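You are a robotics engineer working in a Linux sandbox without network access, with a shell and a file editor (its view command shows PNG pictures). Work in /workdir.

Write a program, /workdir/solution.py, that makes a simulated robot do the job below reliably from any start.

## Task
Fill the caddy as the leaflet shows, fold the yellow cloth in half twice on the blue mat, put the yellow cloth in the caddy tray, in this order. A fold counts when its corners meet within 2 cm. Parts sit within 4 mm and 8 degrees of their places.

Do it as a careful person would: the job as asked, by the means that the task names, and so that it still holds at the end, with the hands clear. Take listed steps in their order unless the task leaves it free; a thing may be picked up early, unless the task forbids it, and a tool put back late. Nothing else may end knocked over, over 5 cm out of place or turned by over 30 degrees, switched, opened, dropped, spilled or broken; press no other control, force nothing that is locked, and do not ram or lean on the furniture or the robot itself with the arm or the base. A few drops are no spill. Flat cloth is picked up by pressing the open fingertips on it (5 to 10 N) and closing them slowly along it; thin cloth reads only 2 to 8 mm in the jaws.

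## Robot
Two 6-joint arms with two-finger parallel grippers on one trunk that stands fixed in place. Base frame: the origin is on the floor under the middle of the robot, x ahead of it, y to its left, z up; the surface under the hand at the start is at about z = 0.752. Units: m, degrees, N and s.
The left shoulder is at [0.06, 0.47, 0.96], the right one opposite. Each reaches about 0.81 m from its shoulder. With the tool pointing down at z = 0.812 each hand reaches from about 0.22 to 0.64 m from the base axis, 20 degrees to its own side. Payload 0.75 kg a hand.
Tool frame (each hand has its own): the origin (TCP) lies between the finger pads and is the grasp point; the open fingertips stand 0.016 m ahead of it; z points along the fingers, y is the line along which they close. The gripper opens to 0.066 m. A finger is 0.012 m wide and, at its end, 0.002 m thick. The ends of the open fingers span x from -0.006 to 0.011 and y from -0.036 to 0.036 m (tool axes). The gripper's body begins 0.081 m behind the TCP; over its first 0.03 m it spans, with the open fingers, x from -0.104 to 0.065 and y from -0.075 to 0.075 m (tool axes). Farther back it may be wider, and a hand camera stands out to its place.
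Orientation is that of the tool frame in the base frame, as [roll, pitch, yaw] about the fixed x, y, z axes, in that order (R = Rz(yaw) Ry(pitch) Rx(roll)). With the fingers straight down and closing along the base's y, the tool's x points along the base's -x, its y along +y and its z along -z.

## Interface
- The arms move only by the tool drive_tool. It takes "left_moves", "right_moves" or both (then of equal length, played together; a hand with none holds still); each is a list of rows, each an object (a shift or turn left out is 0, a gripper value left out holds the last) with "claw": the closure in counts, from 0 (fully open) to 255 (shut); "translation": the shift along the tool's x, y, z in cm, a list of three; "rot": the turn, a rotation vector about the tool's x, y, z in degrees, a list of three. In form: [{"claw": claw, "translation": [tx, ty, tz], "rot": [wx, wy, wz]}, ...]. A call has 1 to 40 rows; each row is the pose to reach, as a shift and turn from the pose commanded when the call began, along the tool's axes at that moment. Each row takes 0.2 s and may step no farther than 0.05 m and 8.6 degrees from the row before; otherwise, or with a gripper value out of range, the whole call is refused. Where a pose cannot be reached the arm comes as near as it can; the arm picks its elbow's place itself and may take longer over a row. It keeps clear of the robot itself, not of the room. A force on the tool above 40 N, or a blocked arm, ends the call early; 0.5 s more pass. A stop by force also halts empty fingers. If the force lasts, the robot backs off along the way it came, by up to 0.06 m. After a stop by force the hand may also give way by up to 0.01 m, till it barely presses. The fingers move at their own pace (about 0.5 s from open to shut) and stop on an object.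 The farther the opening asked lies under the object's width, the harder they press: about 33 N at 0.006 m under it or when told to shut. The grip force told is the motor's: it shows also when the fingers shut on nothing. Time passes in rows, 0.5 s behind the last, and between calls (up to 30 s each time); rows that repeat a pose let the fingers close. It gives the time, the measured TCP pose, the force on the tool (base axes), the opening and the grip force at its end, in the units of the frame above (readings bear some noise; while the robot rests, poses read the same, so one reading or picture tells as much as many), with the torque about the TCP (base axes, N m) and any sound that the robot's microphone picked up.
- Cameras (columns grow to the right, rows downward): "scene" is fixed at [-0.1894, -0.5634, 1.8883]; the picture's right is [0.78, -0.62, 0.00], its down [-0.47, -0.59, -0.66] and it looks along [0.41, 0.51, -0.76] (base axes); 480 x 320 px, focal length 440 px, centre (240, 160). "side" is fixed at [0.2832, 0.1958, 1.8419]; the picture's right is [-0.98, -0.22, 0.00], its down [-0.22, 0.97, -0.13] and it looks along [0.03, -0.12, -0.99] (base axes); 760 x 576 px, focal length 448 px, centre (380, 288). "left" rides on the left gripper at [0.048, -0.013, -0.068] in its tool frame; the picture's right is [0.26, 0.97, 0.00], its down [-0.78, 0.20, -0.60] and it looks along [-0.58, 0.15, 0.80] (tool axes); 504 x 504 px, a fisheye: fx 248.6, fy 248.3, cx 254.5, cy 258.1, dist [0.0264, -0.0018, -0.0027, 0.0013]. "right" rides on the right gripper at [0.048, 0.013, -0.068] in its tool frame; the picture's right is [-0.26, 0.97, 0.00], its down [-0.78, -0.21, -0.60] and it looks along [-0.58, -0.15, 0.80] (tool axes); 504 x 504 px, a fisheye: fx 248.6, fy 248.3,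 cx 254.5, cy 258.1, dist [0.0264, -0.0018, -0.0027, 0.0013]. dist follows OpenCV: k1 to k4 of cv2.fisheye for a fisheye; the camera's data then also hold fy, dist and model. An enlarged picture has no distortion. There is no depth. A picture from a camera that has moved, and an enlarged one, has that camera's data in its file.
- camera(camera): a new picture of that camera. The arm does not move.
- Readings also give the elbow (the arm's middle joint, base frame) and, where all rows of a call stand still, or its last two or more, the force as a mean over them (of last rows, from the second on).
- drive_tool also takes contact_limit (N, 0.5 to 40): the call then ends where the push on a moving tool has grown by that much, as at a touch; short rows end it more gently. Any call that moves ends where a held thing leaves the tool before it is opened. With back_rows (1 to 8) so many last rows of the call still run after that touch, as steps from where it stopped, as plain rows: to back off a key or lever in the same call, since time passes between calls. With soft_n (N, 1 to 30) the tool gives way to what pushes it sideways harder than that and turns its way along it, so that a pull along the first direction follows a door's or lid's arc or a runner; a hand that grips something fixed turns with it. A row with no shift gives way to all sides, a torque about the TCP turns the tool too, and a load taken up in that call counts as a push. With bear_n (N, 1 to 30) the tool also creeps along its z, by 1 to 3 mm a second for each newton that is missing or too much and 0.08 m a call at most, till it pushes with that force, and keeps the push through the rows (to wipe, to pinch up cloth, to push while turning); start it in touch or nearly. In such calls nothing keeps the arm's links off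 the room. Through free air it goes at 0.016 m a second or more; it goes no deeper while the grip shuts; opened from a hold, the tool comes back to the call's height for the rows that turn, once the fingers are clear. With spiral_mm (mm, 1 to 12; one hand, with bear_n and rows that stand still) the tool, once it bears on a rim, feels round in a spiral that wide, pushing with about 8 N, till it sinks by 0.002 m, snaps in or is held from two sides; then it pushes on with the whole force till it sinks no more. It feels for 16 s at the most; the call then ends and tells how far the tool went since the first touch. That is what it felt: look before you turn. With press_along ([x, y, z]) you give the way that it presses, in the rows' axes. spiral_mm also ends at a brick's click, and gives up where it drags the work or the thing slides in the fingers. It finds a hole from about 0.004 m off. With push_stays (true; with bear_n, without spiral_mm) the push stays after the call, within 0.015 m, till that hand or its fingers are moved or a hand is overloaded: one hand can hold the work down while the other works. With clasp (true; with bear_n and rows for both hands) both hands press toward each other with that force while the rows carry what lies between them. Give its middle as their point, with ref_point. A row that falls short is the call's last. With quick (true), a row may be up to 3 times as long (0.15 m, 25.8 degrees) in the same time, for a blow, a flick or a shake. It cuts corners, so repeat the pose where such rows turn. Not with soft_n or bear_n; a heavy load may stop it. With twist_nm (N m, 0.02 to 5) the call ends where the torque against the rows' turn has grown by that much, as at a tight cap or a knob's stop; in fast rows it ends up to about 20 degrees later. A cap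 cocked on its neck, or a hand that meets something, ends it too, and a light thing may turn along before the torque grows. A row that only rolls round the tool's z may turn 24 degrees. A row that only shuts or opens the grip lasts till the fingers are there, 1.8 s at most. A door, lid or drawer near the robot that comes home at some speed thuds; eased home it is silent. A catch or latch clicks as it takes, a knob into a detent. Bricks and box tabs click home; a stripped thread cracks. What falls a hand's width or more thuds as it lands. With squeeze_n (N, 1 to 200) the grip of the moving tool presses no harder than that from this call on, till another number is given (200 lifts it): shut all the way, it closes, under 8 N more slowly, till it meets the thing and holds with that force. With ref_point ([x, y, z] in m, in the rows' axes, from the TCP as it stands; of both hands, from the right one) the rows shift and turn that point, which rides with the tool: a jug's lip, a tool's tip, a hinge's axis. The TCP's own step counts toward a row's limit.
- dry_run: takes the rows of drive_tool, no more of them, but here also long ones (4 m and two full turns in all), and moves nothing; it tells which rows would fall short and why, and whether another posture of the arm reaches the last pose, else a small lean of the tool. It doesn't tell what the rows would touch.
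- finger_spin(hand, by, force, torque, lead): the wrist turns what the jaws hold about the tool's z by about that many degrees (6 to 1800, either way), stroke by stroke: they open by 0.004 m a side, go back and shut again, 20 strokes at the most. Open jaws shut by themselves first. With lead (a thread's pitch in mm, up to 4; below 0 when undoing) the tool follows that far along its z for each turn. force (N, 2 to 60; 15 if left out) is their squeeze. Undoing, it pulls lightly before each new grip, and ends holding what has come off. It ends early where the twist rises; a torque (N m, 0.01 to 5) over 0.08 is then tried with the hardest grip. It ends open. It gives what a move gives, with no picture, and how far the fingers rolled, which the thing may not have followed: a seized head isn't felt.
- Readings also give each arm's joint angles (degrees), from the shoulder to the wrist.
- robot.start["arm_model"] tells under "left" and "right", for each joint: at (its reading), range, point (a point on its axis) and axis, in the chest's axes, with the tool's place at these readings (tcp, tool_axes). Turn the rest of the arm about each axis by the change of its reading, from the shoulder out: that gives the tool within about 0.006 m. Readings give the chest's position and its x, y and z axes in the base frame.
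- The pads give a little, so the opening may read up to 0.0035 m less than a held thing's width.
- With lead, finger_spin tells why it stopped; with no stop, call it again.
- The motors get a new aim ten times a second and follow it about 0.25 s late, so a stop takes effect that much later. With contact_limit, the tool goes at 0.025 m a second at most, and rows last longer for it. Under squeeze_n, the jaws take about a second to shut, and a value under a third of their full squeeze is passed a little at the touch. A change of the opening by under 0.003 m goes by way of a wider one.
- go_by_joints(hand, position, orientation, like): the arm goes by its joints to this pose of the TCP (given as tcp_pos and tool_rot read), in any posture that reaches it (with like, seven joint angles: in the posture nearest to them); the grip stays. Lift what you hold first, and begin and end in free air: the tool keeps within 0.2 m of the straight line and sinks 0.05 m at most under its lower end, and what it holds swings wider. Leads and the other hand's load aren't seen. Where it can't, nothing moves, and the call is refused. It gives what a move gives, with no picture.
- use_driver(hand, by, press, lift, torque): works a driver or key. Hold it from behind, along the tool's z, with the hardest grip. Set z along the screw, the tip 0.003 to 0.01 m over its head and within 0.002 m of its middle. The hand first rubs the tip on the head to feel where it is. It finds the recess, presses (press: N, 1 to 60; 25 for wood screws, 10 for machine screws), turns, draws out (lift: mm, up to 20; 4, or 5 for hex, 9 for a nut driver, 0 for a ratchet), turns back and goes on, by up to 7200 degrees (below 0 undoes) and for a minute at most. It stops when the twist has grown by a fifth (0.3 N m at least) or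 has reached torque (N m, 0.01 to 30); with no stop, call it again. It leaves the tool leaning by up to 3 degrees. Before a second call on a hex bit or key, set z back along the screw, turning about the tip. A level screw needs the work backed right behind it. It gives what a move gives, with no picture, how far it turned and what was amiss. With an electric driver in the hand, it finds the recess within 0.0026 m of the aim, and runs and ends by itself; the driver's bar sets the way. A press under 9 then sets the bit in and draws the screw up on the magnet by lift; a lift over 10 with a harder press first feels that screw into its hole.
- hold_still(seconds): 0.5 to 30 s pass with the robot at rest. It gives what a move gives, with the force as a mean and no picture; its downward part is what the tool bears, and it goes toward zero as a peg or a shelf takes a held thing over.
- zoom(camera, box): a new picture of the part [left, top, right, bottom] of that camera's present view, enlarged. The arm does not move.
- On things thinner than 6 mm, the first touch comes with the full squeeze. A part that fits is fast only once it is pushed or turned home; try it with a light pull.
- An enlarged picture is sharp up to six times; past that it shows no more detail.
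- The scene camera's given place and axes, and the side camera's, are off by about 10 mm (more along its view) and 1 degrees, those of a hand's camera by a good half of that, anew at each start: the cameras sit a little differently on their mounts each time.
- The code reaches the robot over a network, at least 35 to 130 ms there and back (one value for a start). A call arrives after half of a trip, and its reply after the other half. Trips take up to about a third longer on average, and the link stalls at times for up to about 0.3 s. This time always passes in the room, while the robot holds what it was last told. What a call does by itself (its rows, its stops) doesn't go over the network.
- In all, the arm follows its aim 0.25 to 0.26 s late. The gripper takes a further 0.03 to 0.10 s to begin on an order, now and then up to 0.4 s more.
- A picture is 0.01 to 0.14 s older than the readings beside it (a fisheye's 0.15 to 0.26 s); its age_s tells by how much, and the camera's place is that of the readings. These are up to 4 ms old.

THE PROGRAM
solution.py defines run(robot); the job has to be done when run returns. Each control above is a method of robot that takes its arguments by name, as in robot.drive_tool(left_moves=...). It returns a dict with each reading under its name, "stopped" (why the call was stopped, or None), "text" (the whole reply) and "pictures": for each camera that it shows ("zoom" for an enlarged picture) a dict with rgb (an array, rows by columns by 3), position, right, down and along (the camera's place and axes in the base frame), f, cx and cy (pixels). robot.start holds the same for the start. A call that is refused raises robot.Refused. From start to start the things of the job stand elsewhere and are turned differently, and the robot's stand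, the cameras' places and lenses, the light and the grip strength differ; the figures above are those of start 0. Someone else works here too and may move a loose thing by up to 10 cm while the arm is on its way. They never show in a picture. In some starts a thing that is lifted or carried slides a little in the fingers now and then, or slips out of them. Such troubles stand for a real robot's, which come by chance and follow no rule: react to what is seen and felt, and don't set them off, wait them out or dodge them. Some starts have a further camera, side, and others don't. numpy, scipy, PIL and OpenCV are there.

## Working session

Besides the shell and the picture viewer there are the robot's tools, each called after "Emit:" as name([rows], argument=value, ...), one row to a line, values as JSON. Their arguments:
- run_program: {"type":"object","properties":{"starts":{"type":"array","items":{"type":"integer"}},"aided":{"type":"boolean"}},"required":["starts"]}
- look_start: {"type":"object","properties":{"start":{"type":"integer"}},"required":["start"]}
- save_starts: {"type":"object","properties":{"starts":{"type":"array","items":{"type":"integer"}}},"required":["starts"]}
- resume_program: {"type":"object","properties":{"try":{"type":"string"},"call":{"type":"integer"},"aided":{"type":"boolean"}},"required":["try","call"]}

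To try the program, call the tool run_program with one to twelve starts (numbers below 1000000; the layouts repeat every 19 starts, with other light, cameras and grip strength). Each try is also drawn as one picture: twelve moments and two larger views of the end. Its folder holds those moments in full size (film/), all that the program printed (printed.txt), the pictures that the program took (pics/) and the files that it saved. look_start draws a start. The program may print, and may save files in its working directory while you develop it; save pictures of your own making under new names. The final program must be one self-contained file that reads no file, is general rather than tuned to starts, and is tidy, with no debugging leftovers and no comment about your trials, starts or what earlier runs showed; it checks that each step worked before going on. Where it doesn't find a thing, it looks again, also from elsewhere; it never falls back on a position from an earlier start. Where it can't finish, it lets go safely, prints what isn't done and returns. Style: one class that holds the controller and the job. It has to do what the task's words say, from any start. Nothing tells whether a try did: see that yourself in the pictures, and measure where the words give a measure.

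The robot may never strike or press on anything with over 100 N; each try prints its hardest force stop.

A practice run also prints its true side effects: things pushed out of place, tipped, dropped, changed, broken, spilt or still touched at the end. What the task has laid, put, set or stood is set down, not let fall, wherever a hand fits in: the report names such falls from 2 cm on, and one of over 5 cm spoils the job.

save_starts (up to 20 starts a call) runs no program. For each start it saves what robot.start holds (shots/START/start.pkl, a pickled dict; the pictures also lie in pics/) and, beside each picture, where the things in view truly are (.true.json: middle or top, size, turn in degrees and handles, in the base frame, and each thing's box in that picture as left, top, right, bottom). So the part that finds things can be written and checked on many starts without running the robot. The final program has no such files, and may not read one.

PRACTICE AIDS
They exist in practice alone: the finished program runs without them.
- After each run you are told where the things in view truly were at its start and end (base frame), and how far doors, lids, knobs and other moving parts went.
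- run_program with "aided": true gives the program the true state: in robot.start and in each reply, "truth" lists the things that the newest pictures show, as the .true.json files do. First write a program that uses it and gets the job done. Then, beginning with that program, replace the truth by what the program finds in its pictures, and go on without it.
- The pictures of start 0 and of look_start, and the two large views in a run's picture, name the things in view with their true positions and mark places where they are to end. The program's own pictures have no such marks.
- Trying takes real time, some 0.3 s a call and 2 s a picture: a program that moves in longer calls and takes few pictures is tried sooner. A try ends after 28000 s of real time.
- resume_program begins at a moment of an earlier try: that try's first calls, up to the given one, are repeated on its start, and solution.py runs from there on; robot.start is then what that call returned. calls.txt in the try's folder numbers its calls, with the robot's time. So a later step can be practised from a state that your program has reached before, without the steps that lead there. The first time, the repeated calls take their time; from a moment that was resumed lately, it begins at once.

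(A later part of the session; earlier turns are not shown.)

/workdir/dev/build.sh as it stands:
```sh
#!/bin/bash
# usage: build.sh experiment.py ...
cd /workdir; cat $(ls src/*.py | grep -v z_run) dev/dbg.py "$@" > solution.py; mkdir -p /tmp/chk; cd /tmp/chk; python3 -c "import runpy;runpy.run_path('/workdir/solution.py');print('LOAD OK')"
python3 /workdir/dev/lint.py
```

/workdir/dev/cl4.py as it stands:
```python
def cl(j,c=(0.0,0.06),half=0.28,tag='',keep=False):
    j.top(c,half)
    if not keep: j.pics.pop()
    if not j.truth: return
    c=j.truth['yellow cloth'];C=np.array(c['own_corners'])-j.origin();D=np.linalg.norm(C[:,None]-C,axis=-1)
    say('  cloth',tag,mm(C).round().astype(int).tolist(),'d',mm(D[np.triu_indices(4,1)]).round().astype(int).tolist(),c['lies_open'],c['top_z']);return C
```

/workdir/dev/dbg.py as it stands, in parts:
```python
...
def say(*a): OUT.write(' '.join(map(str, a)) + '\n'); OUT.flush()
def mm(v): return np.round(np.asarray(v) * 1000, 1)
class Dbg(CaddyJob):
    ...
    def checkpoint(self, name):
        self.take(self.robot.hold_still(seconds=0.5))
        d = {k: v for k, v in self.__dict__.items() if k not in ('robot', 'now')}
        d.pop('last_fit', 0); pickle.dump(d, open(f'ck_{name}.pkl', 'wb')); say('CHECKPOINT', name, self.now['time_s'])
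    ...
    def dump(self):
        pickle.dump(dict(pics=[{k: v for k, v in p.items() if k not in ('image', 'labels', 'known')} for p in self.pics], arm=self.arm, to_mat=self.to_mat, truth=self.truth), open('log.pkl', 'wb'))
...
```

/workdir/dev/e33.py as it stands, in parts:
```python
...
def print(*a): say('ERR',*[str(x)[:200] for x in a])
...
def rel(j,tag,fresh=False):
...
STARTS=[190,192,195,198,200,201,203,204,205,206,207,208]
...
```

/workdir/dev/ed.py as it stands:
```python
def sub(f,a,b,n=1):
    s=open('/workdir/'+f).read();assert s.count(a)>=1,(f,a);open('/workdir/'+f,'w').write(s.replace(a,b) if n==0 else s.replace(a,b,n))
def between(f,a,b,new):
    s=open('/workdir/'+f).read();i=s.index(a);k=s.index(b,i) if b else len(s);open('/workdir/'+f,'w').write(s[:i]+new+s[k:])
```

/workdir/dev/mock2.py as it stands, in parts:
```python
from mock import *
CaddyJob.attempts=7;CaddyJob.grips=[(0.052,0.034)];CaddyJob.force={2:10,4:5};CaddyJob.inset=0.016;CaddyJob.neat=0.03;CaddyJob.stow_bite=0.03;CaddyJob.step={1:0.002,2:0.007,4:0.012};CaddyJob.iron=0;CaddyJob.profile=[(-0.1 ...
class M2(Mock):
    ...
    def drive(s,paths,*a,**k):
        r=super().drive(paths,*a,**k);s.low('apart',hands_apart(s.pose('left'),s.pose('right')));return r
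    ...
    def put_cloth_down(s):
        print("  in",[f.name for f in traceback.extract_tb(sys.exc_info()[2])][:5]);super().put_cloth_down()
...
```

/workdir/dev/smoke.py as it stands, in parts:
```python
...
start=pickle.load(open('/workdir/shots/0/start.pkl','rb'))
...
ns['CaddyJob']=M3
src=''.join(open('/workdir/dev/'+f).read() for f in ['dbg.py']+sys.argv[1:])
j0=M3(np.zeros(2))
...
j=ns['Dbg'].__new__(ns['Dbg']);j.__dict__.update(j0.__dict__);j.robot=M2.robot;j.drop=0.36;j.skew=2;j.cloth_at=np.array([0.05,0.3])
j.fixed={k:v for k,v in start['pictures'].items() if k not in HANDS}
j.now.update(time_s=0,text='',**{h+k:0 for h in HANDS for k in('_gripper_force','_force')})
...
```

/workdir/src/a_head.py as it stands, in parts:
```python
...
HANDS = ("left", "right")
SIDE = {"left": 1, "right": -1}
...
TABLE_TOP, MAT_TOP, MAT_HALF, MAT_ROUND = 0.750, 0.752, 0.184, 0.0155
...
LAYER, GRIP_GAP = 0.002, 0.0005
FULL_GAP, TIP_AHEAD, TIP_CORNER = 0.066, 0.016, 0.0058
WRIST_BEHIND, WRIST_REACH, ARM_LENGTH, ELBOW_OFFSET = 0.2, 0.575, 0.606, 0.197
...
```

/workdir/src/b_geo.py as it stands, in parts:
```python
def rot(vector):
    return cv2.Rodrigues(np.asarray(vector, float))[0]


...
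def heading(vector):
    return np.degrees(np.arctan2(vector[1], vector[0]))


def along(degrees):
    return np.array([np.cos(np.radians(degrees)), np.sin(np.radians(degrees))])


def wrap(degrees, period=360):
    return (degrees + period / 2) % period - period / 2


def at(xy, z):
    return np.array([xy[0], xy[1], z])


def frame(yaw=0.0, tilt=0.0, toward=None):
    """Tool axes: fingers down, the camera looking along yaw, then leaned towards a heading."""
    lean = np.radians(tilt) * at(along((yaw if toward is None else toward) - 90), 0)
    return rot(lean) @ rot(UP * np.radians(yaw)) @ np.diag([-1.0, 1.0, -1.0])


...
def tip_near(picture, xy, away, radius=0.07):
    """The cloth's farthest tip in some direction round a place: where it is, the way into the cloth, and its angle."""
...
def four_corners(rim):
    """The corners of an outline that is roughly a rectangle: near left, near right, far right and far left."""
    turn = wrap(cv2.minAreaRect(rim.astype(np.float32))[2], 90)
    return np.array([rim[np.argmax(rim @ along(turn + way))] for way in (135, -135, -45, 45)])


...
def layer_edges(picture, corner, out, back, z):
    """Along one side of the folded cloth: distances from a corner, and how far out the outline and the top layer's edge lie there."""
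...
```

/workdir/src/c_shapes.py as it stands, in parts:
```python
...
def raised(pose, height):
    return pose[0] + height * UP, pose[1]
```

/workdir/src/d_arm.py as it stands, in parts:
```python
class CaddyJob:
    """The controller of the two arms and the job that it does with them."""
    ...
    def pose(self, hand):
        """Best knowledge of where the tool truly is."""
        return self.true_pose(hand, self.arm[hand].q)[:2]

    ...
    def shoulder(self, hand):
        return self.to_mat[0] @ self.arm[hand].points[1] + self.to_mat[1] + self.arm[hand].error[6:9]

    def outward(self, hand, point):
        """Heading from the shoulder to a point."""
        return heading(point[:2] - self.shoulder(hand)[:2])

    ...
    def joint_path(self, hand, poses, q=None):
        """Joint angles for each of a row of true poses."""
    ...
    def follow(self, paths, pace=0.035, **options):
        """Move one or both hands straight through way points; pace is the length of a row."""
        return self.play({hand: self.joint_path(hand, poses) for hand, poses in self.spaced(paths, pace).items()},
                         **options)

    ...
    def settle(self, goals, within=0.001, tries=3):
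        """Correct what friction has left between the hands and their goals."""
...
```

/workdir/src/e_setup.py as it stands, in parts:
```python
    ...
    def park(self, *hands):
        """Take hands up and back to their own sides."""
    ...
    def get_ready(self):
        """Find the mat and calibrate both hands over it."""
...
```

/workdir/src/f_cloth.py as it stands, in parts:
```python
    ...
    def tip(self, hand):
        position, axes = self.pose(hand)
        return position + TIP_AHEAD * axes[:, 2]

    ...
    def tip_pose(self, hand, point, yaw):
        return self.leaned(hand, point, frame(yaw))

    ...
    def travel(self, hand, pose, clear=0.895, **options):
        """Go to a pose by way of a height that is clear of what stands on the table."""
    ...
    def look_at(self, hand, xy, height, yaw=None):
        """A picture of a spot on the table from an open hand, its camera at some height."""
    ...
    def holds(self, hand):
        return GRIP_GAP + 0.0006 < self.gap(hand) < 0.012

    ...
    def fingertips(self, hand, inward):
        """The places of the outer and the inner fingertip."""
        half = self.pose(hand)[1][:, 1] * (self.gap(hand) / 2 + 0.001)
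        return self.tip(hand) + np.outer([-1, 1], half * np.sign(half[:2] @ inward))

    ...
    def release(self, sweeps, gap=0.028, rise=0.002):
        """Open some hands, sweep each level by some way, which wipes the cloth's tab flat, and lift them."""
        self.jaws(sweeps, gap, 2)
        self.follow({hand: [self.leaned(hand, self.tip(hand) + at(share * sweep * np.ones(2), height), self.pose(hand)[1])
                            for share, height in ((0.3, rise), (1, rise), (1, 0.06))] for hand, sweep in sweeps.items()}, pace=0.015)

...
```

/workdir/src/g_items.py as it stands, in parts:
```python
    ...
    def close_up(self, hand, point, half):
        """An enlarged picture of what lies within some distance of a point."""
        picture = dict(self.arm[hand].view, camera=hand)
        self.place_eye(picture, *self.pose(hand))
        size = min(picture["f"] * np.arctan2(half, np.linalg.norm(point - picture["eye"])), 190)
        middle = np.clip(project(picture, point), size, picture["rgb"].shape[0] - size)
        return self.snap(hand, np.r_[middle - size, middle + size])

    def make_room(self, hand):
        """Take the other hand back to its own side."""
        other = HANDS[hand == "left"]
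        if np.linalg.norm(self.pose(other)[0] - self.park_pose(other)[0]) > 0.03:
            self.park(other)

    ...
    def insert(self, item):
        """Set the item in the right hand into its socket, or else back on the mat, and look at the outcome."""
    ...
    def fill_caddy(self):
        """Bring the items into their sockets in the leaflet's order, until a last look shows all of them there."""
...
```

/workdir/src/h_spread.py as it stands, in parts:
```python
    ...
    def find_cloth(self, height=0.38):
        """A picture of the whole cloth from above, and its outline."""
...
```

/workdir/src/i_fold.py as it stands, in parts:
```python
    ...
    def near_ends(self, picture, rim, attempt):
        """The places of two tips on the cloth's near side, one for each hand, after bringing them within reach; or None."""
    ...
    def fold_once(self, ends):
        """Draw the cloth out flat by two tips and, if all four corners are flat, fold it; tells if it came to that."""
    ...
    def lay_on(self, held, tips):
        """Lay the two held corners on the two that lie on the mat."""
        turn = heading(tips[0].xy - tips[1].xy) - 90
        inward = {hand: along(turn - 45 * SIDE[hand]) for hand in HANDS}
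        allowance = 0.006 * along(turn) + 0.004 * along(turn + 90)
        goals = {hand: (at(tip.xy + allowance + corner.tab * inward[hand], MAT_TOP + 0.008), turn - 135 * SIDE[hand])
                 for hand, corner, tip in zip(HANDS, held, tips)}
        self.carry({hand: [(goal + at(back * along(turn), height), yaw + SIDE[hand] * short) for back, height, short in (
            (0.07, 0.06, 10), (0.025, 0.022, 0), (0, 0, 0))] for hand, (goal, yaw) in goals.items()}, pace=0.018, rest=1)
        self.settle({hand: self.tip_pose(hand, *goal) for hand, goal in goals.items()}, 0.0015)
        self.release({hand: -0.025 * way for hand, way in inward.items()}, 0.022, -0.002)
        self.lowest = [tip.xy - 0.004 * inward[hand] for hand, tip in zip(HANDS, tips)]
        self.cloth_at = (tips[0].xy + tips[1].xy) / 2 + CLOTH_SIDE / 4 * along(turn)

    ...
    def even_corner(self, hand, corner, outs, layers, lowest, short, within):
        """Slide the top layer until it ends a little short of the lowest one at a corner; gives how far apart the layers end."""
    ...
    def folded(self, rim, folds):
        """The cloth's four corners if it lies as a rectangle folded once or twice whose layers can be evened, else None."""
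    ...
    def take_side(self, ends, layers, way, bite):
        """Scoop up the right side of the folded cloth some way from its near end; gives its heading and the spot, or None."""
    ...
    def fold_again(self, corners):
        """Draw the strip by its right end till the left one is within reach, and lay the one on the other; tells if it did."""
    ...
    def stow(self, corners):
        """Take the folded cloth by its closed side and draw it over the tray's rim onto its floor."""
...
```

View /workdir/v/a.png

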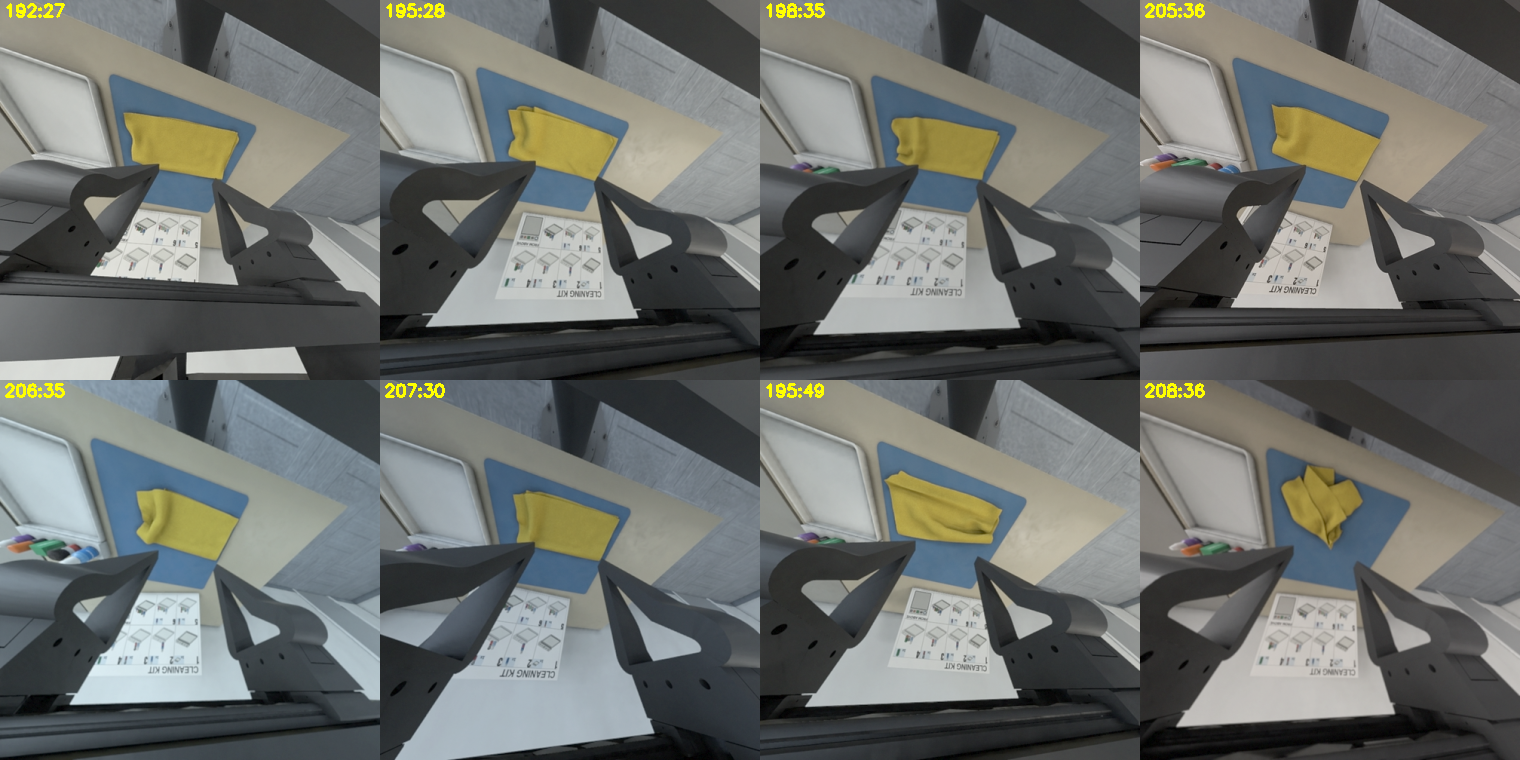

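```bash
cd /workdir
python3 - <<'E'
s=open('/workdir/dev/e33.py').read()
head=s[:s.index('STARTS=')]
body='''STARTS=[209,210,211,212,213,215,216,218,221,223,224,226]
def shot(j,hand,tag):
    j.close_up(hand,j.tip(hand),0.05);say('%6.1f peek %s -> 0 p%d'%(j.now['time_s'],tag,len(j.pics)-1))
def scoop2(j,hand,rim,inward,yaw,bite,step,off,force=6):
    n=int(round((bite+off)/0.008));gaps=np.maximum((bite+off)*np.r_[np.linspace(1,0,2*n+1),0,0],GRIP_GAP)
    pin=at(rim+inward*bite,MAT_TOP);way=inward
    rolls=np.arctan2(step,np.maximum(gaps,0.026));yaw=yaw+wrap(heading(inward)+90-yaw,180);toward=yaw+180*(abs(wrap(yaw-j.outward(hand,pin)))>90)
    for tilt in range(35):
        poses=[]
        for gap,roll in zip(gaps,rolls):
            axes=rot(roll*at(along(heading(inward)-90),0))@frame(yaw,tilt,toward)
            poses.append((pin+gap/2*at(-inward*np.cos(roll),np.sin(roll))-TIP_AHEAD*axes[:,2],axes))
        if all(np.linalg.norm(p[0]-WRIST_BEHIND*p[1][:,2]-j.shoulder(hand))<WRIST_REACH+0.007 for p in poses): break
    above=raised(poses[0],0.025);j.travel(hand,above,gap=gaps[0],rest=1);j.settle({hand:above},0.002)
    j.drive({hand:j.joint_path(hand,[raised(poses[0],l) for l in(0.018,0.011,0.007,0.004,0.001,0.001)])},pushes=[0,0,0,0,force/2,force])
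    lead=0.0016*force;j.slips=[];Z=[]
    for rows in np.array_split(np.arange(len(gaps)),n+1):
        j.drive({hand:j.joint_path(hand,[(poses[k][0]+at(lead*way,0.001),poses[k][1]) for k in rows])},gaps[rows],force+0.3*(rows%2))
        T=j.fingertips(hand,way);j.slip=(pin-T[1])[:2]@way;lead=np.clip(lead+0.7*j.slip,0,0.02);j.slips.append(j.slip)
        Z.append('%d:%d/%.1f/%.1f'%(1000*j.gap(hand),1000*(T[0,:2]-rim)@way,*(1000*(T[:,2]-MAT_TOP))))
        if (T[0,:2]-rim)@way>0.002: shot(j,hand,'st')
    j.follow({hand:[raised(j.pose(hand),0.015)]},pace=0.008,gap=GRIP_GAP,rest=1)
    say('TRY',hand[0],'b%d s%.1f o%d'%(1000*bite,1000*step,1000*off),'tilt',tilt,'short',j.short,'gap %.1f'%(1000*j.gap(hand)),mm(j.slips).round().astype(int).tolist(),*Z)
    return j.holds(hand)
def site(j,hand,spot,out,yaw):
    back=along(heading(out)+90);j.make_room(hand);j.look_at(hand,spot,0.18,yaw);p=j.close_up(hand,at(spot,MAT_TOP),0.07)
    way,e=layer_edges(p,spot-0.03*back,out,back,MAT_TOP+0.003);e=np.median(e[:,np.abs(way-0.03)<0.008],1);j.short=int(1000*(e[0]-e[1]))
    say('%6.1f peek site -> 0 p%d'%(j.now['time_s'],len(j.pics)-1))
    return spot+out*e[0]
def trial(j,hand,spot,out,v):
    yaw=-90*SIDE[hand];rim=site(j,hand,spot,out,yaw)
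    scoop2(j,hand,rim,-out,yaw,*v);start=j.tip(hand);yaw=j.yaw(hand)
    j.follow({hand:[j.tip_pose(hand,start+at(-0.008*out,0.02),yaw)]},pace=0.015,rest=1);shot(j,hand,'up')
    j.follow({hand:[j.tip_pose(hand,at(start,MAT_TOP+0.006),yaw)]},pace=0.015,rest=1)
    j.release({hand:0.035*out},0.024,0);rel(j,'trial')
def ts(j,ends,layers,way,bite):
    if layers==4: return CaddyJob.take_side(j,ends,layers,way,bite)
    j.make_room('right');yaw,picture=heading(ends[1]-ends[0]),j.look_at('right',ends.mean(0),0.2,0)
    near,far=(tip_near(picture,xy,along(yaw-turn),0.06).xy for xy,turn in zip(ends,(135,45)));yaw=heading(far-near);out=along(yaw-90)
    spot=site(j,'right',near+way*along(yaw),out,0);r=scoop2(j,'right',spot,-out,yaw,*j.real);shot(j,'right','up');rel(j,'_grip',True)
    return (yaw,spot) if r else None
Dbg.take_side=ts;Dbg.holds_both_layers=lambda j,*a:True
def experiment(j):
    if not j.placed:
        j.get_ready();j.fill_caddy();j.park(*HANDS);j.checkpoint('filled');j.dump();os.rename('log.pkl','items.pkl');del j.pics[:]
    m=re.search(r'start(\\d+)',os.getcwd());n=int(m.group(1));k=STARTS.index(n) if n in STARTS else n%12
    sx=[0.002,0.008,0.014][k%3];j.allow=0.006+sx;j.inset=0.02;j.stow_bite=0.03;j.force={4:5};j.neat=0.03
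    j.real=[(0.034,0.0035,0.01),(0.052,0.0025,0.01),(0.034,0.0025,0.01),(0.052,0.0035,0.01),(0.046,0.001,-0.004),(0.042,0.003,0.01)][k//2];j.grips=[(0.05,j.real[0])]
    say('VARIANT',n,sx,j.real);j.poor_rounds=j.good_rounds=j.regrips=0
    for attempt in range(12):
        try:
            ends=j.near_ends(*j.find_cloth(),attempt)
            if ends and j.fold_once(ends): break
        except (RuntimeError,j.robot.Refused) as t: print(t);j.poor_rounds+=1;j.put_cloth_down()
    j.checkpoint('one');C=four_corners(j.find_cloth(0.3)[1]);out=along(heading(C[0]-C[1])+90)
    for t in range(4):
        b=[0.027,0.034,0.042,0.052][(t+k//3)%4];v=(b,[0.002,0.0035][(k//3+k+t//2+t*(k>5))%2],0.01)
        if k in(2,11): v=(max(b,0.036),0.001,-0.004)
        try: trial(j,HANDS[t>1],C[0]+(0.2+0.19*t)*(C[1]-C[0]),out,v)
        except (RuntimeError,j.robot.Refused) as e: print(e);j.put_cloth_down()
    p,rim=j.find_cloth(0.3);j.close_up(p['camera'],at(rim.mean(0),MAT_TOP),0.2);say('%6.1f peek whole1 -> 0 p%d'%(j.now['time_s'],len(j.pics)-1))
    C=four_corners(rim);near=heading(C[0]-C[1])+90
    j.even_corner('right',C[1],along([near,near+90]).T,2,j.lowest[1],(0.003,0.012 if j.real[2]<0 else 0.009),0.005)
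    if j.fold_again(C):
        C=j.folded(j.find_cloth(0.3)[1],2)
        if C is not None and j.now['time_s']-j.t0<480: j.stow(C);j.folded(j.find_cloth(0.3)[1],2)
    rel(j,'end')
_fc=Dbg.find_cloth
def fc(j,*a):
    j.t0=getattr(j,'t0',j.now['time_s'])
    if j.now['time_s']-j.t0>(760 if a and a[0]<0.35 else 330): raise TimeoutError
    return _fc(j,*a)
Dbg.find_cloth=fc
'''
open('/workdir/dev/e34.py','w').write(head+body)
import sys;sys.path.insert(0,'/workdir/dev')
from ed import sub
sub('/workdir/src/i_fold.py','allowance = 0.006 * along(turn)','allowance = self.allow * along(turn)')
sub('/workdir/dev/mock2.py','CaddyJob.attempts=7;','CaddyJob.attempts=7;CaddyJob.allow=0.006;')
E
dev/build.sh dev/cl4.py dev/e34.py; sed -i 's/^    def learn_pose.*//' /dev/null; N=6000 python3 dev/smoke.py cl4.py e34.py 2>&1 | tail -50 | cut -c1-220
```

```text
LOAD OK
name? glob 1841
Traceback (most recent call last):
  File "/workdir/dev/smoke.py", line 26, in <module>
    try: ns['experiment'](j)
         ~~~~~~~~~~~~~~~~^^^
  File "<string>", line 199, in experiment
  File "<string>", line 36, in checkpoint
AttributeError: 'types.SimpleNamespace' object has no attribute 'hold_still'Traceback (most recent call last):
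  File "<stdin>", line 80, in <module>
  File "/workdir/dev/ed.py", line 2, in sub
    s=open('/workdir/'+f).read();assert s.count(a)>=1,(f,a);open('/workdir/'+f,'w').write(s.replace(a,b) if n==0 else s.replace(a,b,n))
      ~~~~^^^^^^^^^^^^^^^
FileNotFoundError: [Errno 2] No such file or directory: '/workdir//workdir/src/i_fold.py'
sed: couldn't edit /dev/null: not a regular file
```

```bash
cd /workdir; python3 - <<'E'
import sys;sys.path.insert(0,'/workdir/dev')
from ed import sub
sub('src/i_fold.py','allowance = 0.006 * along(turn)','allowance = self.allow * along(turn)')
sub('dev/mock2.py','CaddyJob.attempts=7;','CaddyJob.attempts=7;CaddyJob.allow=0.006;')
sub('dev/smoke.py',"j.fixed={k:v","j.checkpoint=lambda n:None;j.fixed={k:v")
E
ls -la /dev/null; dev/build.sh dev/cl4.py dev/e34.py; N=7000 python3 dev/smoke.py cl4.py e34.py 2>&1 | tail -60 | cut -c1-220
```

```text
crw-rw-rw- 1 root root 1, 3 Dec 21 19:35 /dev/null
LOAD OK
name? glob 1841
 264.0 shots one -> 0 p61
SEEN r [6, -10] 0
 274.2 stroke right -> [-3, 19] p61
REL one L (12,0,17) R (-2,-24,16)
 279.8 shots one -> 0 p63
SEEN r [0, 0] 0
 279.8 even_corner right -> 3 p63
 283.0 peek site -> 0 p66
 287.6 peek st -> 0 p67
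 288.6 peek st -> 0 p68
 289.6 peek st -> 0 p69
 290.6 peek st -> 0 p70
 291.6 peek st -> 0 p71
 292.6 peek st -> 0 p72
 293.6 peek st -> 0 p73
 294.6 peek st -> 0 p74
 295.6 peek st -> 0 p75
TRY r b52 s3.5 o10 tilt 0 short 0 gap 2.0 [-11, -3, -1, -1, -1, -1, -1, -2, -2] 54:6/0.9/4.6 46:6/0.9/4.6 38:12/0.9/4.6 31:20/0.9/4.6 23:27/0.9/4.2 15:35/0.9/3.2 7:43/0.9/2.2 2:49/0.8/1.3 2:49/0.8/1.3
 297.0 peek up -> 0 p76
REL _grip L (12,0,17) R (-2,-24,16)
 309.6 peek end -> 0 p78
REL _held L (12,0,17) R (-2,-24,16)
  cloth fold_again [[-144, 10, 753], [-132, 10, 755], [-144, -1, 760], [-142, 23, 770]] d [12, 13, 22, 17, 22, 26] 0 0
REL fold_again (12,0,2) (0,-11,7) (2,13,17) max 26
 319.8 peek whole2 -> 0 p80
REL raw (12,0,2) (0,-11,7) (2,13,17) max 26
 321.8 shots raw -> 0 p82
SEEN l [6, 10] 0
 331.8 stroke left -> [-6, 10] p82
REL raw (12,0,2) (0,-11,7) (2,13,17) max 26
 337.2 shots raw -> 0 p84
SEEN l [0, 0] 0
 337.2 even_corner left -> 3 p84
 337.2 folded -> (True, [145.0, 144.0, 145.0, 144.0], 1.0) p84
 342.8 locate_caddy -> ([-37.3, -308.1, 750.0], np.float64(-0.37)) p85
 355.4 scoop right -> (True, [-66.0, -133.0], 92, 'tilt', 19, 0.002, 0, 'slip', [-12, -1, -1, -2, -2], (0.03, 4)) p86
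 360.4 peek end -> 0 p87
REL _held (12,0,2) (0,-11,7) (2,13,17) max 26
  cloth stow [[-138, -238, 753], [-126, -238, 755], [-138, -248, 760], [-136, -224, 770]] d [12, 13, 22, 17, 22, 26] 0 0
REL stow (12,0,2) (0,-11,7) (2,13,17) max 26
 364.6 peek whole2 -> 0 p89
REL raw (12,0,2) (0,-11,7) (2,13,17) max 26
 366.6 shots raw -> 0 p91
SEEN r [6, 10] 0
 373.8 stroke right -> [-2, 6] p91
REL raw (12,0,2) (0,-11,7) (2,13,17) max 26
 376.4 shots raw -> 0 p93
SEEN r [0, 0] 0
 376.4 even_corner right -> 3 p93
 376.4 folded -> (True, [143.0, 145.0, 138.0, 146.0], 4.7) p93
  cloth end [[-138, -238, 753], [-126, -238, 755], [-138, -248, 760], [-136, -224, 770]] d [12, 13, 22, 17, 22, 26] 0 0
REL end (12,0,2) (0,-11,7) (2,13,17) max 26
ERR x
{'step': (0.015, 'fc.find_cloth.look_at.travel'), 'turn': (2.106, 'f.fold_once.take_ends.take_tip.look_at.travel'), 'J6': (34.066, 'f.fold_once.take_ends.take_tip.scoop'), 'J7': (75.631, 'f.fold_once.stretch.carry'), 'ro
^
  File "/workdir/dev/smoke.py", line 35, in drive_tool
    def drive_tool(s,**k): raise SystemError('first move')
                           ^^^^^^^^^^^^^^^^^^^^^^^^^^^^^^^
SystemError: first move
```

```bash
cd /workdir; N=99999 python3 dev/smoke.py cl4.py e34.py 2>&1 | grep -E "ERR|TRY|VARIANT" | cut -c1-150
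```

```text
VARIANT 114 0.002 (0.052, 0.0035, 0.01)
TRY l b42 s2.0 o10 tilt 0 short 0 gap 2.0 [-11, -3, -1, -1, -1, -2, -2] 43:7/1.0/3.0 34:8/0.9/3.1 26:15/0.9/3.1 17:23/0.9/2.4 8:32/0.9/1.7 2:39/0.9/1.
TRY l b52 s3.5 o10 tilt 0 short 0 gap 2.0 [-11, -3, -1, -1, -1, -1, -1, -2, -2] 54:6/0.9/4.6 46:6/0.9/4.6 38:12/0.9/4.6 31:20/0.9/4.6 23:27/0.9/4.2 15
TRY r b27 s3.5 o10 tilt 0 short 0 gap 2.0 [-11, -3, -1, -1, -2, -2] 29:6/0.9/4.6 22:6/0.9/4.1 14:11/0.9/3.1 7:18/0.9/2.1 2:24/0.8/1.3 2:24/0.8/1.3
TRY r b34 s2.0 o10 tilt 0 short 0 gap 2.0 [-11, -3, -1, -1, -1, -2, -2] 36:5/0.9/3.1 29:5/0.9/3.1 22:11/0.9/2.8 14:18/0.9/2.2 7:25/0.9/1.6 2:31/0.9/1.
TRY r b52 s3.5 o10 tilt 0 short 0 gap 2.0 [-11, -3, -1, -1, -1, -1, -1, -2, -2] 54:6/0.9/4.6 46:6/0.9/4.6 38:12/0.9/4.6 31:20/0.9/4.6 23:27/0.9/4.2 15
ERR x
```

Emit:
run_program(starts=[209,210,211,212,213,215,216,218,221,223,224,226], aided=true)

```text
start 209: the program ran to its end; ended at 948 s after 555 calls; force stops 0; side effects: none; picture: runs/044_start209/film.png
truly, at the start (base frame, m): screen mist bottle middle [0.328, 0.282, 0.806], turned -40.0 degrees; dusting brush middle [0.457, 0.287, 0.796], turned 64.0 degrees; swab box middle [0.379, 0.444, 0.79], turned 41.0 degrees; lens pen middle [0.291, 0.385, 0.796], turned -103.0 degrees; dropper bottle middle [0.282, 0.342, 0.793], turned -98.0 degrees; yellow cloth middle [0.582, 0.351, 0.767], its own corners [[0.47, 0.416, 0.751], [0.478, 0.312, 0.751], [0.663, 0.249, 0.751], [0.667, 0.454, 0.751]], 38% lying open; blue mat top [0.47, 0.04, 0.752], turned -90.0 degrees; caddy tray top [0.405, -0.27, 0.754], turned -90.0 degrees; cleaning caddy middle [0.433, -0.27, 0.767], turned -90.0 degrees
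truly, at the end (base frame, m): screen mist bottle middle [0.533, -0.194, 0.81], turned -100.0 degrees; dusting brush middle [0.532, -0.238, 0.8], turned 48.0 degrees; swab box middle [0.532, -0.279, 0.794], turned -90.0 degrees; lens pen middle [0.532, -0.316, 0.8], turned -80.0 degrees; dropper bottle middle [0.532, -0.349, 0.797], turned -129.0 degrees; yellow cloth middle [0.354, 0.033, 0.76], its own corners [[0.3, 0.093, 0.753], [0.358, 0.051, 0.767], [0.299, 0.08, 0.802], [0.304, 0.091, 0.755]], 26% lying open; blue mat top [0.47, 0.04, 0.752], turned -90.0 degrees; caddy tray top [0.405, -0.27, 0.754], turned -90.0 degrees; cleaning caddy middle [0.433, -0.27, 0.767], turned -90.0 degrees

start 210: the program ran to its end; ended at 773 s after 486 calls; force stops 2, the hardest at 40 N; side effects: none; picture: runs/044_start210/film.png
truly, at the start (base frame, m): screen mist bottle middle [0.451, 0.296, 0.806], turned -11.0 degrees; dusting brush middle [0.399, 0.148, 0.798], turned -103.0 degrees; swab box middle [0.361, 0.344, 0.79], turned 110.0 degrees; lens pen middle [0.292, 0.3, 0.796], turned -77.0 degrees; dropper bottle middle [0.359, 0.263, 0.793], turned -81.0 degrees; yellow cloth middle [0.555, 0.356, 0.767], its own corners [[0.454, 0.421, 0.751], [0.464, 0.313, 0.751], [0.621, 0.26, 0.751], [0.624, 0.382, 0.805]], 30% lying open; blue mat top [0.47, 0.04, 0.752], turned -90.0 degrees; caddy tray top [0.405, -0.27, 0.754], turned -90.0 degrees; cleaning caddy middle [0.433, -0.27, 0.767], turned -90.0 degrees
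truly, at the end (base frame, m): screen mist bottle middle [0.534, -0.194, 0.81], turned -70.0 degrees; dusting brush middle [0.533, -0.238, 0.8], turned -105.0 degrees; swab box middle [0.533, -0.278, 0.794], turned 0.0 degrees; lens pen middle [0.532, -0.316, 0.8], turned -78.0 degrees; dropper bottle middle [0.532, -0.351, 0.797], turned -110.0 degrees; yellow cloth middle [0.36, 0.015, 0.759], its own corners [[0.293, 0.102, 0.753], [0.312, 0.048, 0.789], [0.309, 0.073, 0.777], [0.29, 0.098, 0.758]], 28% lying open; blue mat top [0.47, 0.04, 0.752], turned -90.0 degrees; caddy tray top [0.405, -0.27, 0.754], turned -90.0 degrees; cleaning caddy middle [0.433, -0.27, 0.767], turned -90.0 degrees

start 211: the program did not end by itself; ended at 739 s after 467 calls; force stops 0; side effects: none; picture: runs/044_start211/film.png
truly, at the start (base frame, m): screen mist bottle middle [0.309, 0.08, 0.808], turned -50.0 degrees; dusting brush middle [0.448, 0.271, 0.796], turned 77.0 degrees; swab box middle [0.318, 0.345, 0.79], turned -116.0 degrees; lens pen middle [0.499, 0.448, 0.796], turned -114.0 degrees; dropper bottle middle [0.386, 0.315, 0.793], turned 125.0 degrees; yellow cloth middle [0.582, 0.351, 0.767], its own corners [[0.47, 0.416, 0.751], [0.478, 0.311, 0.751], [0.663, 0.248, 0.751], [0.667, 0.454, 0.751]], 38% lying open; blue mat top [0.47, 0.04, 0.752], turned -90.0 degrees; caddy tray top [0.405, -0.27, 0.754], turned -90.0 degrees; cleaning caddy middle [0.433, -0.27, 0.767], turned -90.0 degrees
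truly, at the end (base frame, m): screen mist bottle middle [0.533, -0.195, 0.81], turned -82.0 degrees; dusting brush middle [0.533, -0.237, 0.8], turned 60.0 degrees; swab box middle [0.531, -0.279, 0.794], turned -179.0 degrees; lens pen middle [0.531, -0.316, 0.8], turned -148.0 degrees; dropper bottle middle [0.531, -0.349, 0.797], turned 96.0 degrees; yellow cloth middle [0.385, 0.019, 0.758], its own corners [[0.321, 0.097, 0.753], [0.321, 0.075, 0.767], [0.327, 0.099, 0.767], [0.314, 0.083, 0.759]], 25% lying open; blue mat top [0.47, 0.04, 0.752], turned -90.0 degrees; caddy tray top [0.404, -0.269, 0.754], turned -90.0 degrees; cleaning caddy middle [0.432, -0.269, 0.767], turned -90.0 degrees; leaflet middle [0.796, -0.008, 0.883], turned -87.0 degrees

start 212: the program ran to its end; ended at 914 s after 525 calls; force stops 1, the hardest at 40 N; side effects: none; picture: runs/044_start212/film.png
truly, at the start (base frame, m): screen mist bottle middle [0.319, 0.275, 0.806], turned 108.0 degrees; dusting brush middle [0.279, 0.461, 0.796], turned -12.0 degrees; swab box middle [0.307, 0.341, 0.79], turned 126.0 degrees; lens pen middle [0.364, 0.424, 0.796], turned -70.0 degrees; dropper bottle middle [0.374, 0.321, 0.793], turned -69.0 degrees; yellow cloth middle [0.585, 0.385, 0.767], its own corners [[0.476, 0.425, 0.757], [0.505, 0.346, 0.751], [0.647, 0.308, 0.751], [0.627, 0.471, 0.769]], 32% lying open; blue mat top [0.47, 0.04, 0.752], turned -90.0 degrees; caddy tray top [0.405, -0.27, 0.754], turned -90.0 degrees; cleaning caddy middle [0.433, -0.27, 0.767], turned -90.0 degrees
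truly, at the end (base frame, m): screen mist bottle middle [0.533, -0.195, 0.81], turned 63.0 degrees; dusting brush middle [0.533, -0.238, 0.8], turned -57.0 degrees; swab box middle [0.532, -0.279, 0.794], turned 90.0 degrees; lens pen middle [0.533, -0.314, 0.8], turned -85.0 degrees; dropper bottle middle [0.532, -0.351, 0.797], turned -97.0 degrees; yellow cloth middle [0.351, 0.026, 0.765], its own corners [[0.325, 0.143, 0.753], [0.374, -0.089, 0.753], [0.28, 0.077, 0.78], [0.293, 0.042, 0.753]], 24% lying open; blue mat top [0.47, 0.04, 0.752], turned -90.0 degrees; caddy tray top [0.405, -0.27, 0.754], turned -90.0 degrees; cleaning caddy middle [0.433, -0.27, 0.767], turned -90.0 degrees

start 213: the program ran to its end; ended at 770 s after 412 calls; force stops 0; side effects: none; picture: runs/044_start213/film.png
truly, at the start (base frame, m): screen mist bottle middle [0.397, 0.139, 0.808], turned -129.0 degrees; dusting brush middle [0.408, 0.43, 0.796], turned 9.0 degrees; swab box middle [0.342, 0.28, 0.79], turned -170.0 degrees; lens pen middle [0.348, 0.427, 0.796], turned -99.0 degrees; dropper bottle middle [0.309, 0.351, 0.793], turned 77.0 degrees; yellow cloth middle [0.568, 0.377, 0.768], its own corners [[0.455, 0.386, 0.757], [0.493, 0.346, 0.751], [0.642, 0.327, 0.751], [0.588, 0.479, 0.774]], 28% lying open; blue mat top [0.47, 0.04, 0.752], turned -90.0 degrees; caddy tray top [0.405, -0.27, 0.754], turned -90.0 degrees; cleaning caddy middle [0.433, -0.27, 0.767], turned -90.0 degrees
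truly, at the end (base frame, m): screen mist bottle middle [0.533, -0.194, 0.81], turned -174.0 degrees; dusting brush middle [0.532, -0.237, 0.8], turned -52.0 degrees; swab box middle [0.534, -0.278, 0.794], turned 90.0 degrees; lens pen middle [0.533, -0.315, 0.8], turned -114.0 degrees; dropper bottle middle [0.532, -0.351, 0.797], turned 48.0 degrees; yellow cloth middle [0.44, 0.054, 0.757], its own corners [[0.52, -0.081, 0.757], [0.345, -0.077, 0.762], [0.331, 0.198, 0.754], [0.51, 0.197, 0.762]], 64% lying open; blue mat top [0.47, 0.04, 0.752], turned -90.0 degrees; caddy tray top [0.405, -0.27, 0.754], turned -90.0 degrees; cleaning caddy middle [0.433, -0.27, 0.767], turned -90.0 degrees; leaflet middle [0.809, -0.028, 0.883], turned -98.0 degrees

start 215: the program ran to its end; ended at 856 s after 519 calls; force stops 0; side effects: none; picture: runs/044_start215/film.png
truly, at the start (base frame, m): screen mist bottle middle [0.437, 0.314, 0.806], turned 14.0 degrees; dusting brush middle [0.35, 0.344, 0.796], turned 71.0 degrees; swab box middle [0.427, 0.429, 0.79], turned -172.0 degrees; lens pen middle [0.49, 0.274, 0.796], turned -92.0 degrees; dropper bottle middle [0.278, 0.436, 0.793], turned -10.0 degrees; yellow cloth middle [0.563, 0.367, 0.765], its own corners [[0.469, 0.422, 0.751], [0.485, 0.322, 0.751], [0.628, 0.254, 0.751], [0.522, 0.437, 0.754]], 27% lying open; blue mat top [0.47, 0.04, 0.752], turned -90.0 degrees; caddy tray top [0.405, -0.27, 0.754], turned -90.0 degrees; cleaning caddy middle [0.433, -0.27, 0.767], turned -90.0 degrees
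truly, at the end (base frame, m): screen mist bottle middle [0.532, -0.194, 0.81], turned -47.0 degrees; dusting brush middle [0.532, -0.238, 0.8], turned 39.0 degrees; swab box middle [0.534, -0.279, 0.794], turned 90.0 degrees; lens pen middle [0.532, -0.316, 0.8], turned -93.0 degrees; dropper bottle middle [0.532, -0.351, 0.797], turned -40.0 degrees; yellow cloth middle [0.397, -0.259, 0.76], its own corners [[0.353, -0.187, 0.755], [0.343, -0.186, 0.767], [0.35, -0.175, 0.772], [0.332, -0.192, 0.757]], 26% lying open; blue mat top [0.47, 0.04, 0.752], turned -90.0 degrees; caddy tray top [0.405, -0.27, 0.754], turned -90.0 degrees; cleaning caddy middle [0.433, -0.27, 0.767], turned -90.0 degrees

start 216: the program ran to its end; ended at 866 s after 530 calls; force stops 0; side effects: none; picture: runs/044_start216/film.png
truly, at the start (base frame, m): screen mist bottle middle [0.328, 0.137, 0.808], turned -43.0 degrees; dusting brush middle [0.274, 0.294, 0.796], turned -72.0 degrees; swab box middle [0.334, 0.259, 0.79], turned -111.0 degrees; lens pen middle [0.464, 0.374, 0.796], turned -89.0 degrees; dropper bottle middle [0.396, 0.298, 0.793], turned 156.0 degrees; yellow cloth middle [0.565, 0.364, 0.767], its own corners [[0.459, 0.415, 0.759], [0.502, 0.349, 0.751], [0.641, 0.293, 0.751], [0.637, 0.472, 0.751]], 27% lying open; blue mat top [0.47, 0.04, 0.752], turned -90.0 degrees; caddy tray top [0.405, -0.27, 0.754], turned -90.0 degrees; cleaning caddy middle [0.433, -0.27, 0.767], turned -90.0 degrees
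truly, at the end (base frame, m): screen mist bottle middle [0.531, -0.195, 0.81], turned -73.0 degrees; dusting brush middle [0.532, -0.238, 0.8], turned -73.0 degrees; swab box middle [0.533, -0.279, 0.794], turned 180.0 degrees; lens pen middle [0.534, -0.316, 0.8], turned -103.0 degrees; dropper bottle middle [0.532, -0.351, 0.797], turned 143.0 degrees; yellow cloth middle [0.352, 0.077, 0.763], its own corners [[0.305, 0.125, 0.783], [0.272, 0.138, 0.752], [0.304, 0.112, 0.753], [0.301, 0.126, 0.753]], 25% lying open; blue mat top [0.47, 0.04, 0.752], turned -90.0 degrees; caddy tray top [0.405, -0.27, 0.754], turned -90.0 degrees; cleaning caddy middle [0.433, -0.27, 0.767], turned -90.0 degrees

start 218: the program ran to its end; ended at 1014 s after 596 calls; force stops 0; side effects: none; picture: runs/044_start218/film.png
truly, at the start (base frame, m): screen mist bottle middle [0.329, 0.314, 0.806], turned 25.0 degrees; dusting brush middle [0.288, 0.4, 0.796], turned -148.0 degrees; swab box middle [0.272, 0.264, 0.79], turned 23.0 degrees; lens pen middle [0.276, 0.343, 0.796], turned -79.0 degrees; dropper bottle middle [0.355, 0.259, 0.793], turned 159.0 degrees; yellow cloth middle [0.568, 0.346, 0.768], its own corners [[0.46, 0.405, 0.753], [0.487, 0.303, 0.751], [0.605, 0.237, 0.751], [0.634, 0.371, 0.788]], 29% lying open; blue mat top [0.47, 0.04, 0.752], turned -90.0 degrees; caddy tray top [0.405, -0.27, 0.754], turned -90.0 degrees; cleaning caddy middle [0.433, -0.27, 0.767], turned -90.0 degrees
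truly, at the end (base frame, m): screen mist bottle middle [0.531, -0.195, 0.81], turned -31.0 degrees; dusting brush middle [0.531, -0.237, 0.8], turned -153.0 degrees; swab box middle [0.531, -0.279, 0.794], turned 0.0 degrees; lens pen middle [0.531, -0.317, 0.8], turned -82.0 degrees; dropper bottle middle [0.532, -0.35, 0.797], turned 139.0 degrees; yellow cloth middle [0.363, 0.028, 0.759], its own corners [[0.293, 0.088, 0.755], [0.31, 0.102, 0.767], [0.291, 0.096, 0.759], [0.296, 0.094, 0.753]], 26% lying open; blue mat top [0.47, 0.04, 0.752], turned -90.0 degrees; caddy tray top [0.404, -0.27, 0.754], turned -90.0 degrees; cleaning caddy middle [0.432, -0.27, 0.767], turned -90.0 degrees

start 221: the program ran to its end; ended at 856 s after 527 calls; force stops 0; side effects: none; picture: runs/044_start221/film.png
truly, at the start (base frame, m): screen mist bottle middle [0.416, 0.318, 0.806], turned -24.0 degrees; dusting brush middle [0.297, 0.367, 0.796], turned 112.0 degrees; swab box middle [0.29, 0.263, 0.79], turned 45.0 degrees; lens pen middle [0.397, 0.414, 0.796], turned -84.0 degrees; dropper bottle middle [0.339, 0.253, 0.793], turned -88.0 degrees; yellow cloth middle [0.555, 0.346, 0.768], its own corners [[0.446, 0.408, 0.751], [0.489, 0.307, 0.751], [0.615, 0.236, 0.751], [0.535, 0.403, 0.789]], 30% lying open; blue mat top [0.47, 0.04, 0.752], turned -90.0 degrees; caddy tray top [0.405, -0.27, 0.754], turned -90.0 degrees; cleaning caddy middle [0.433, -0.27, 0.767], turned -90.0 degrees
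truly, at the end (base frame, m): screen mist bottle middle [0.533, -0.194, 0.81], turned -84.0 degrees; dusting brush middle [0.533, -0.238, 0.8], turned 113.0 degrees; swab box middle [0.532, -0.279, 0.794], turned -90.0 degrees; lens pen middle [0.533, -0.315, 0.8], turned -97.0 degrees; dropper bottle middle [0.533, -0.35, 0.797], turned -102.0 degrees; yellow cloth middle [0.397, -0.278, 0.762], its own corners [[0.325, -0.216, 0.755], [0.324, -0.225, 0.767], [0.324, -0.209, 0.756], [0.345, -0.211, 0.757]], 25% lying open; blue mat top [0.47, 0.04, 0.752], turned -90.0 degrees; caddy tray top [0.405, -0.27, 0.754], turned -90.0 degrees; cleaning caddy middle [0.433, -0.27, 0.767], turned -90.0 degrees

start 223: the program ran to its end; ended at 872 s after 522 calls; force stops 0; side effects: none; picture: runs/044_start223/film.png
truly, at the start (base frame, m): screen mist bottle middle [0.414, 0.452, 0.806], turned 158.0 degrees; dusting brush middle [0.274, 0.271, 0.796], turned -173.0 degrees; swab box middle [0.436, 0.187, 0.792], turned 39.0 degrees; lens pen middle [0.461, 0.359, 0.796], turned -87.0 degrees; dropper bottle middle [0.318, 0.34, 0.793], turned 135.0 degrees; yellow cloth middle [0.582, 0.351, 0.767], its own corners [[0.47, 0.416, 0.751], [0.478, 0.311, 0.751], [0.663, 0.248, 0.751], [0.667, 0.454, 0.751]], 38% lying open; blue mat top [0.47, 0.04, 0.752], turned -90.0 degrees; caddy tray top [0.405, -0.27, 0.754], turned -90.0 degrees; cleaning caddy middle [0.433, -0.27, 0.767], turned -90.0 degrees
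truly, at the end (base frame, m): screen mist bottle middle [0.533, -0.194, 0.81], turned 67.0 degrees; dusting brush middle [0.533, -0.238, 0.8], turned -173.0 degrees; swab box middle [0.532, -0.279, 0.794], turned 0.0 degrees; lens pen middle [0.532, -0.316, 0.8], turned -101.0 degrees; dropper bottle middle [0.533, -0.351, 0.797], turned 123.0 degrees; yellow cloth middle [0.404, -0.289, 0.763], its own corners [[0.331, -0.223, 0.755], [0.385, -0.285, 0.767], [0.325, -0.21, 0.755], [0.35, -0.227, 0.757]], 24% lying open; blue mat top [0.47, 0.04, 0.752], turned -90.0 degrees; caddy tray top [0.405, -0.271, 0.754], turned -90.0 degrees; cleaning caddy middle [0.433, -0.271, 0.767], turned -90.0 degrees

start 224: the program ran to its end; ended at 858 s after 533 calls; force stops 0; side effects: none; picture: runs/044_start224/film.png
truly, at the start (base frame, m): screen mist bottle middle [0.462, 0.282, 0.806], turned -56.0 degrees; dusting brush middle [0.377, 0.288, 0.796], turned -118.0 degrees; swab box middle [0.307, 0.398, 0.79], turned -170.0 degrees; lens pen middle [0.401, 0.347, 0.796], turned -97.0 degrees; dropper bottle middle [0.45, 0.367, 0.793], turned -108.0 degrees; yellow cloth middle [0.582, 0.351, 0.767], its own corners [[0.47, 0.416, 0.751], [0.478, 0.311, 0.751], [0.663, 0.248, 0.751], [0.667, 0.454, 0.751]], 38% lying open; blue mat top [0.47, 0.04, 0.752], turned -90.0 degrees; caddy tray top [0.405, -0.27, 0.754], turned -90.0 degrees; cleaning caddy middle [0.433, -0.27, 0.767], turned -90.0 degrees
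truly, at the end (base frame, m): screen mist bottle middle [0.532, -0.193, 0.81], turned -117.0 degrees; dusting brush middle [0.532, -0.238, 0.8], turned 167.0 degrees; swab box middle [0.532, -0.279, 0.794], turned 89.0 degrees; lens pen middle [0.532, -0.316, 0.8], turned -118.0 degrees; dropper bottle middle [0.531, -0.351, 0.797], turned -151.0 degrees; yellow cloth middle [0.405, -0.271, 0.759], its own corners [[0.336, -0.201, 0.755], [0.338, -0.214, 0.769], [0.344, -0.203, 0.76], [0.338, -0.2, 0.759]], 26% lying open; blue mat top [0.47, 0.04, 0.752], turned -90.0 degrees; caddy tray top [0.405, -0.27, 0.754], turned -90.0 degrees; cleaning caddy middle [0.433, -0.27, 0.767], turned -90.0 degrees

start 226: the program ran to its end; ended at 841 s after 499 calls; force stops 0; side effects: none; picture: runs/044_start226/film.png
truly, at the start (base frame, m): screen mist bottle middle [0.468, 0.25, 0.806], turned 37.0 degrees; dusting brush middle [0.417, 0.419, 0.796], turned -74.0 degrees; swab box middle [0.405, 0.296, 0.79], turned -64.0 degrees; lens pen middle [0.269, 0.305, 0.796], turned -76.0 degrees; dropper bottle middle [0.401, 0.344, 0.793], turned -160.0 degrees; yellow cloth middle [0.582, 0.351, 0.767], its own corners [[0.47, 0.416, 0.751], [0.478, 0.312, 0.751], [0.663, 0.249, 0.751], [0.667, 0.454, 0.751]], 38% lying open; blue mat top [0.47, 0.04, 0.752], turned -90.0 degrees; caddy tray top [0.405, -0.27, 0.754], turned -90.0 degrees; cleaning caddy middle [0.433, -0.27, 0.767], turned -90.0 degrees
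truly, at the end (base frame, m): screen mist bottle middle [0.531, -0.194, 0.81], turned -29.0 degrees; dusting brush middle [0.533, -0.236, 0.8], turned -118.0 degrees; swab box middle [0.532, -0.279, 0.794], turned -90.0 degrees; lens pen middle [0.532, -0.316, 0.8], turned -58.0 degrees; dropper bottle middle [0.533, -0.349, 0.797], turned 156.0 degrees; yellow cloth middle [0.408, -0.275, 0.761], its own corners [[0.366, -0.217, 0.755], [0.353, -0.194, 0.765], [0.352, -0.186, 0.755], [0.339, -0.223, 0.755]], 26% lying open; blue mat top [0.47, 0.04, 0.752], turned -90.0 degrees; caddy tray top [0.405, -0.271, 0.754], turned -90.0 degrees; cleaning caddy middle [0.433, -0.271, 0.767], turned -90.0 degrees; leaflet middle [0.783, -0.06, 0.883], turned -95.0 degrees
```

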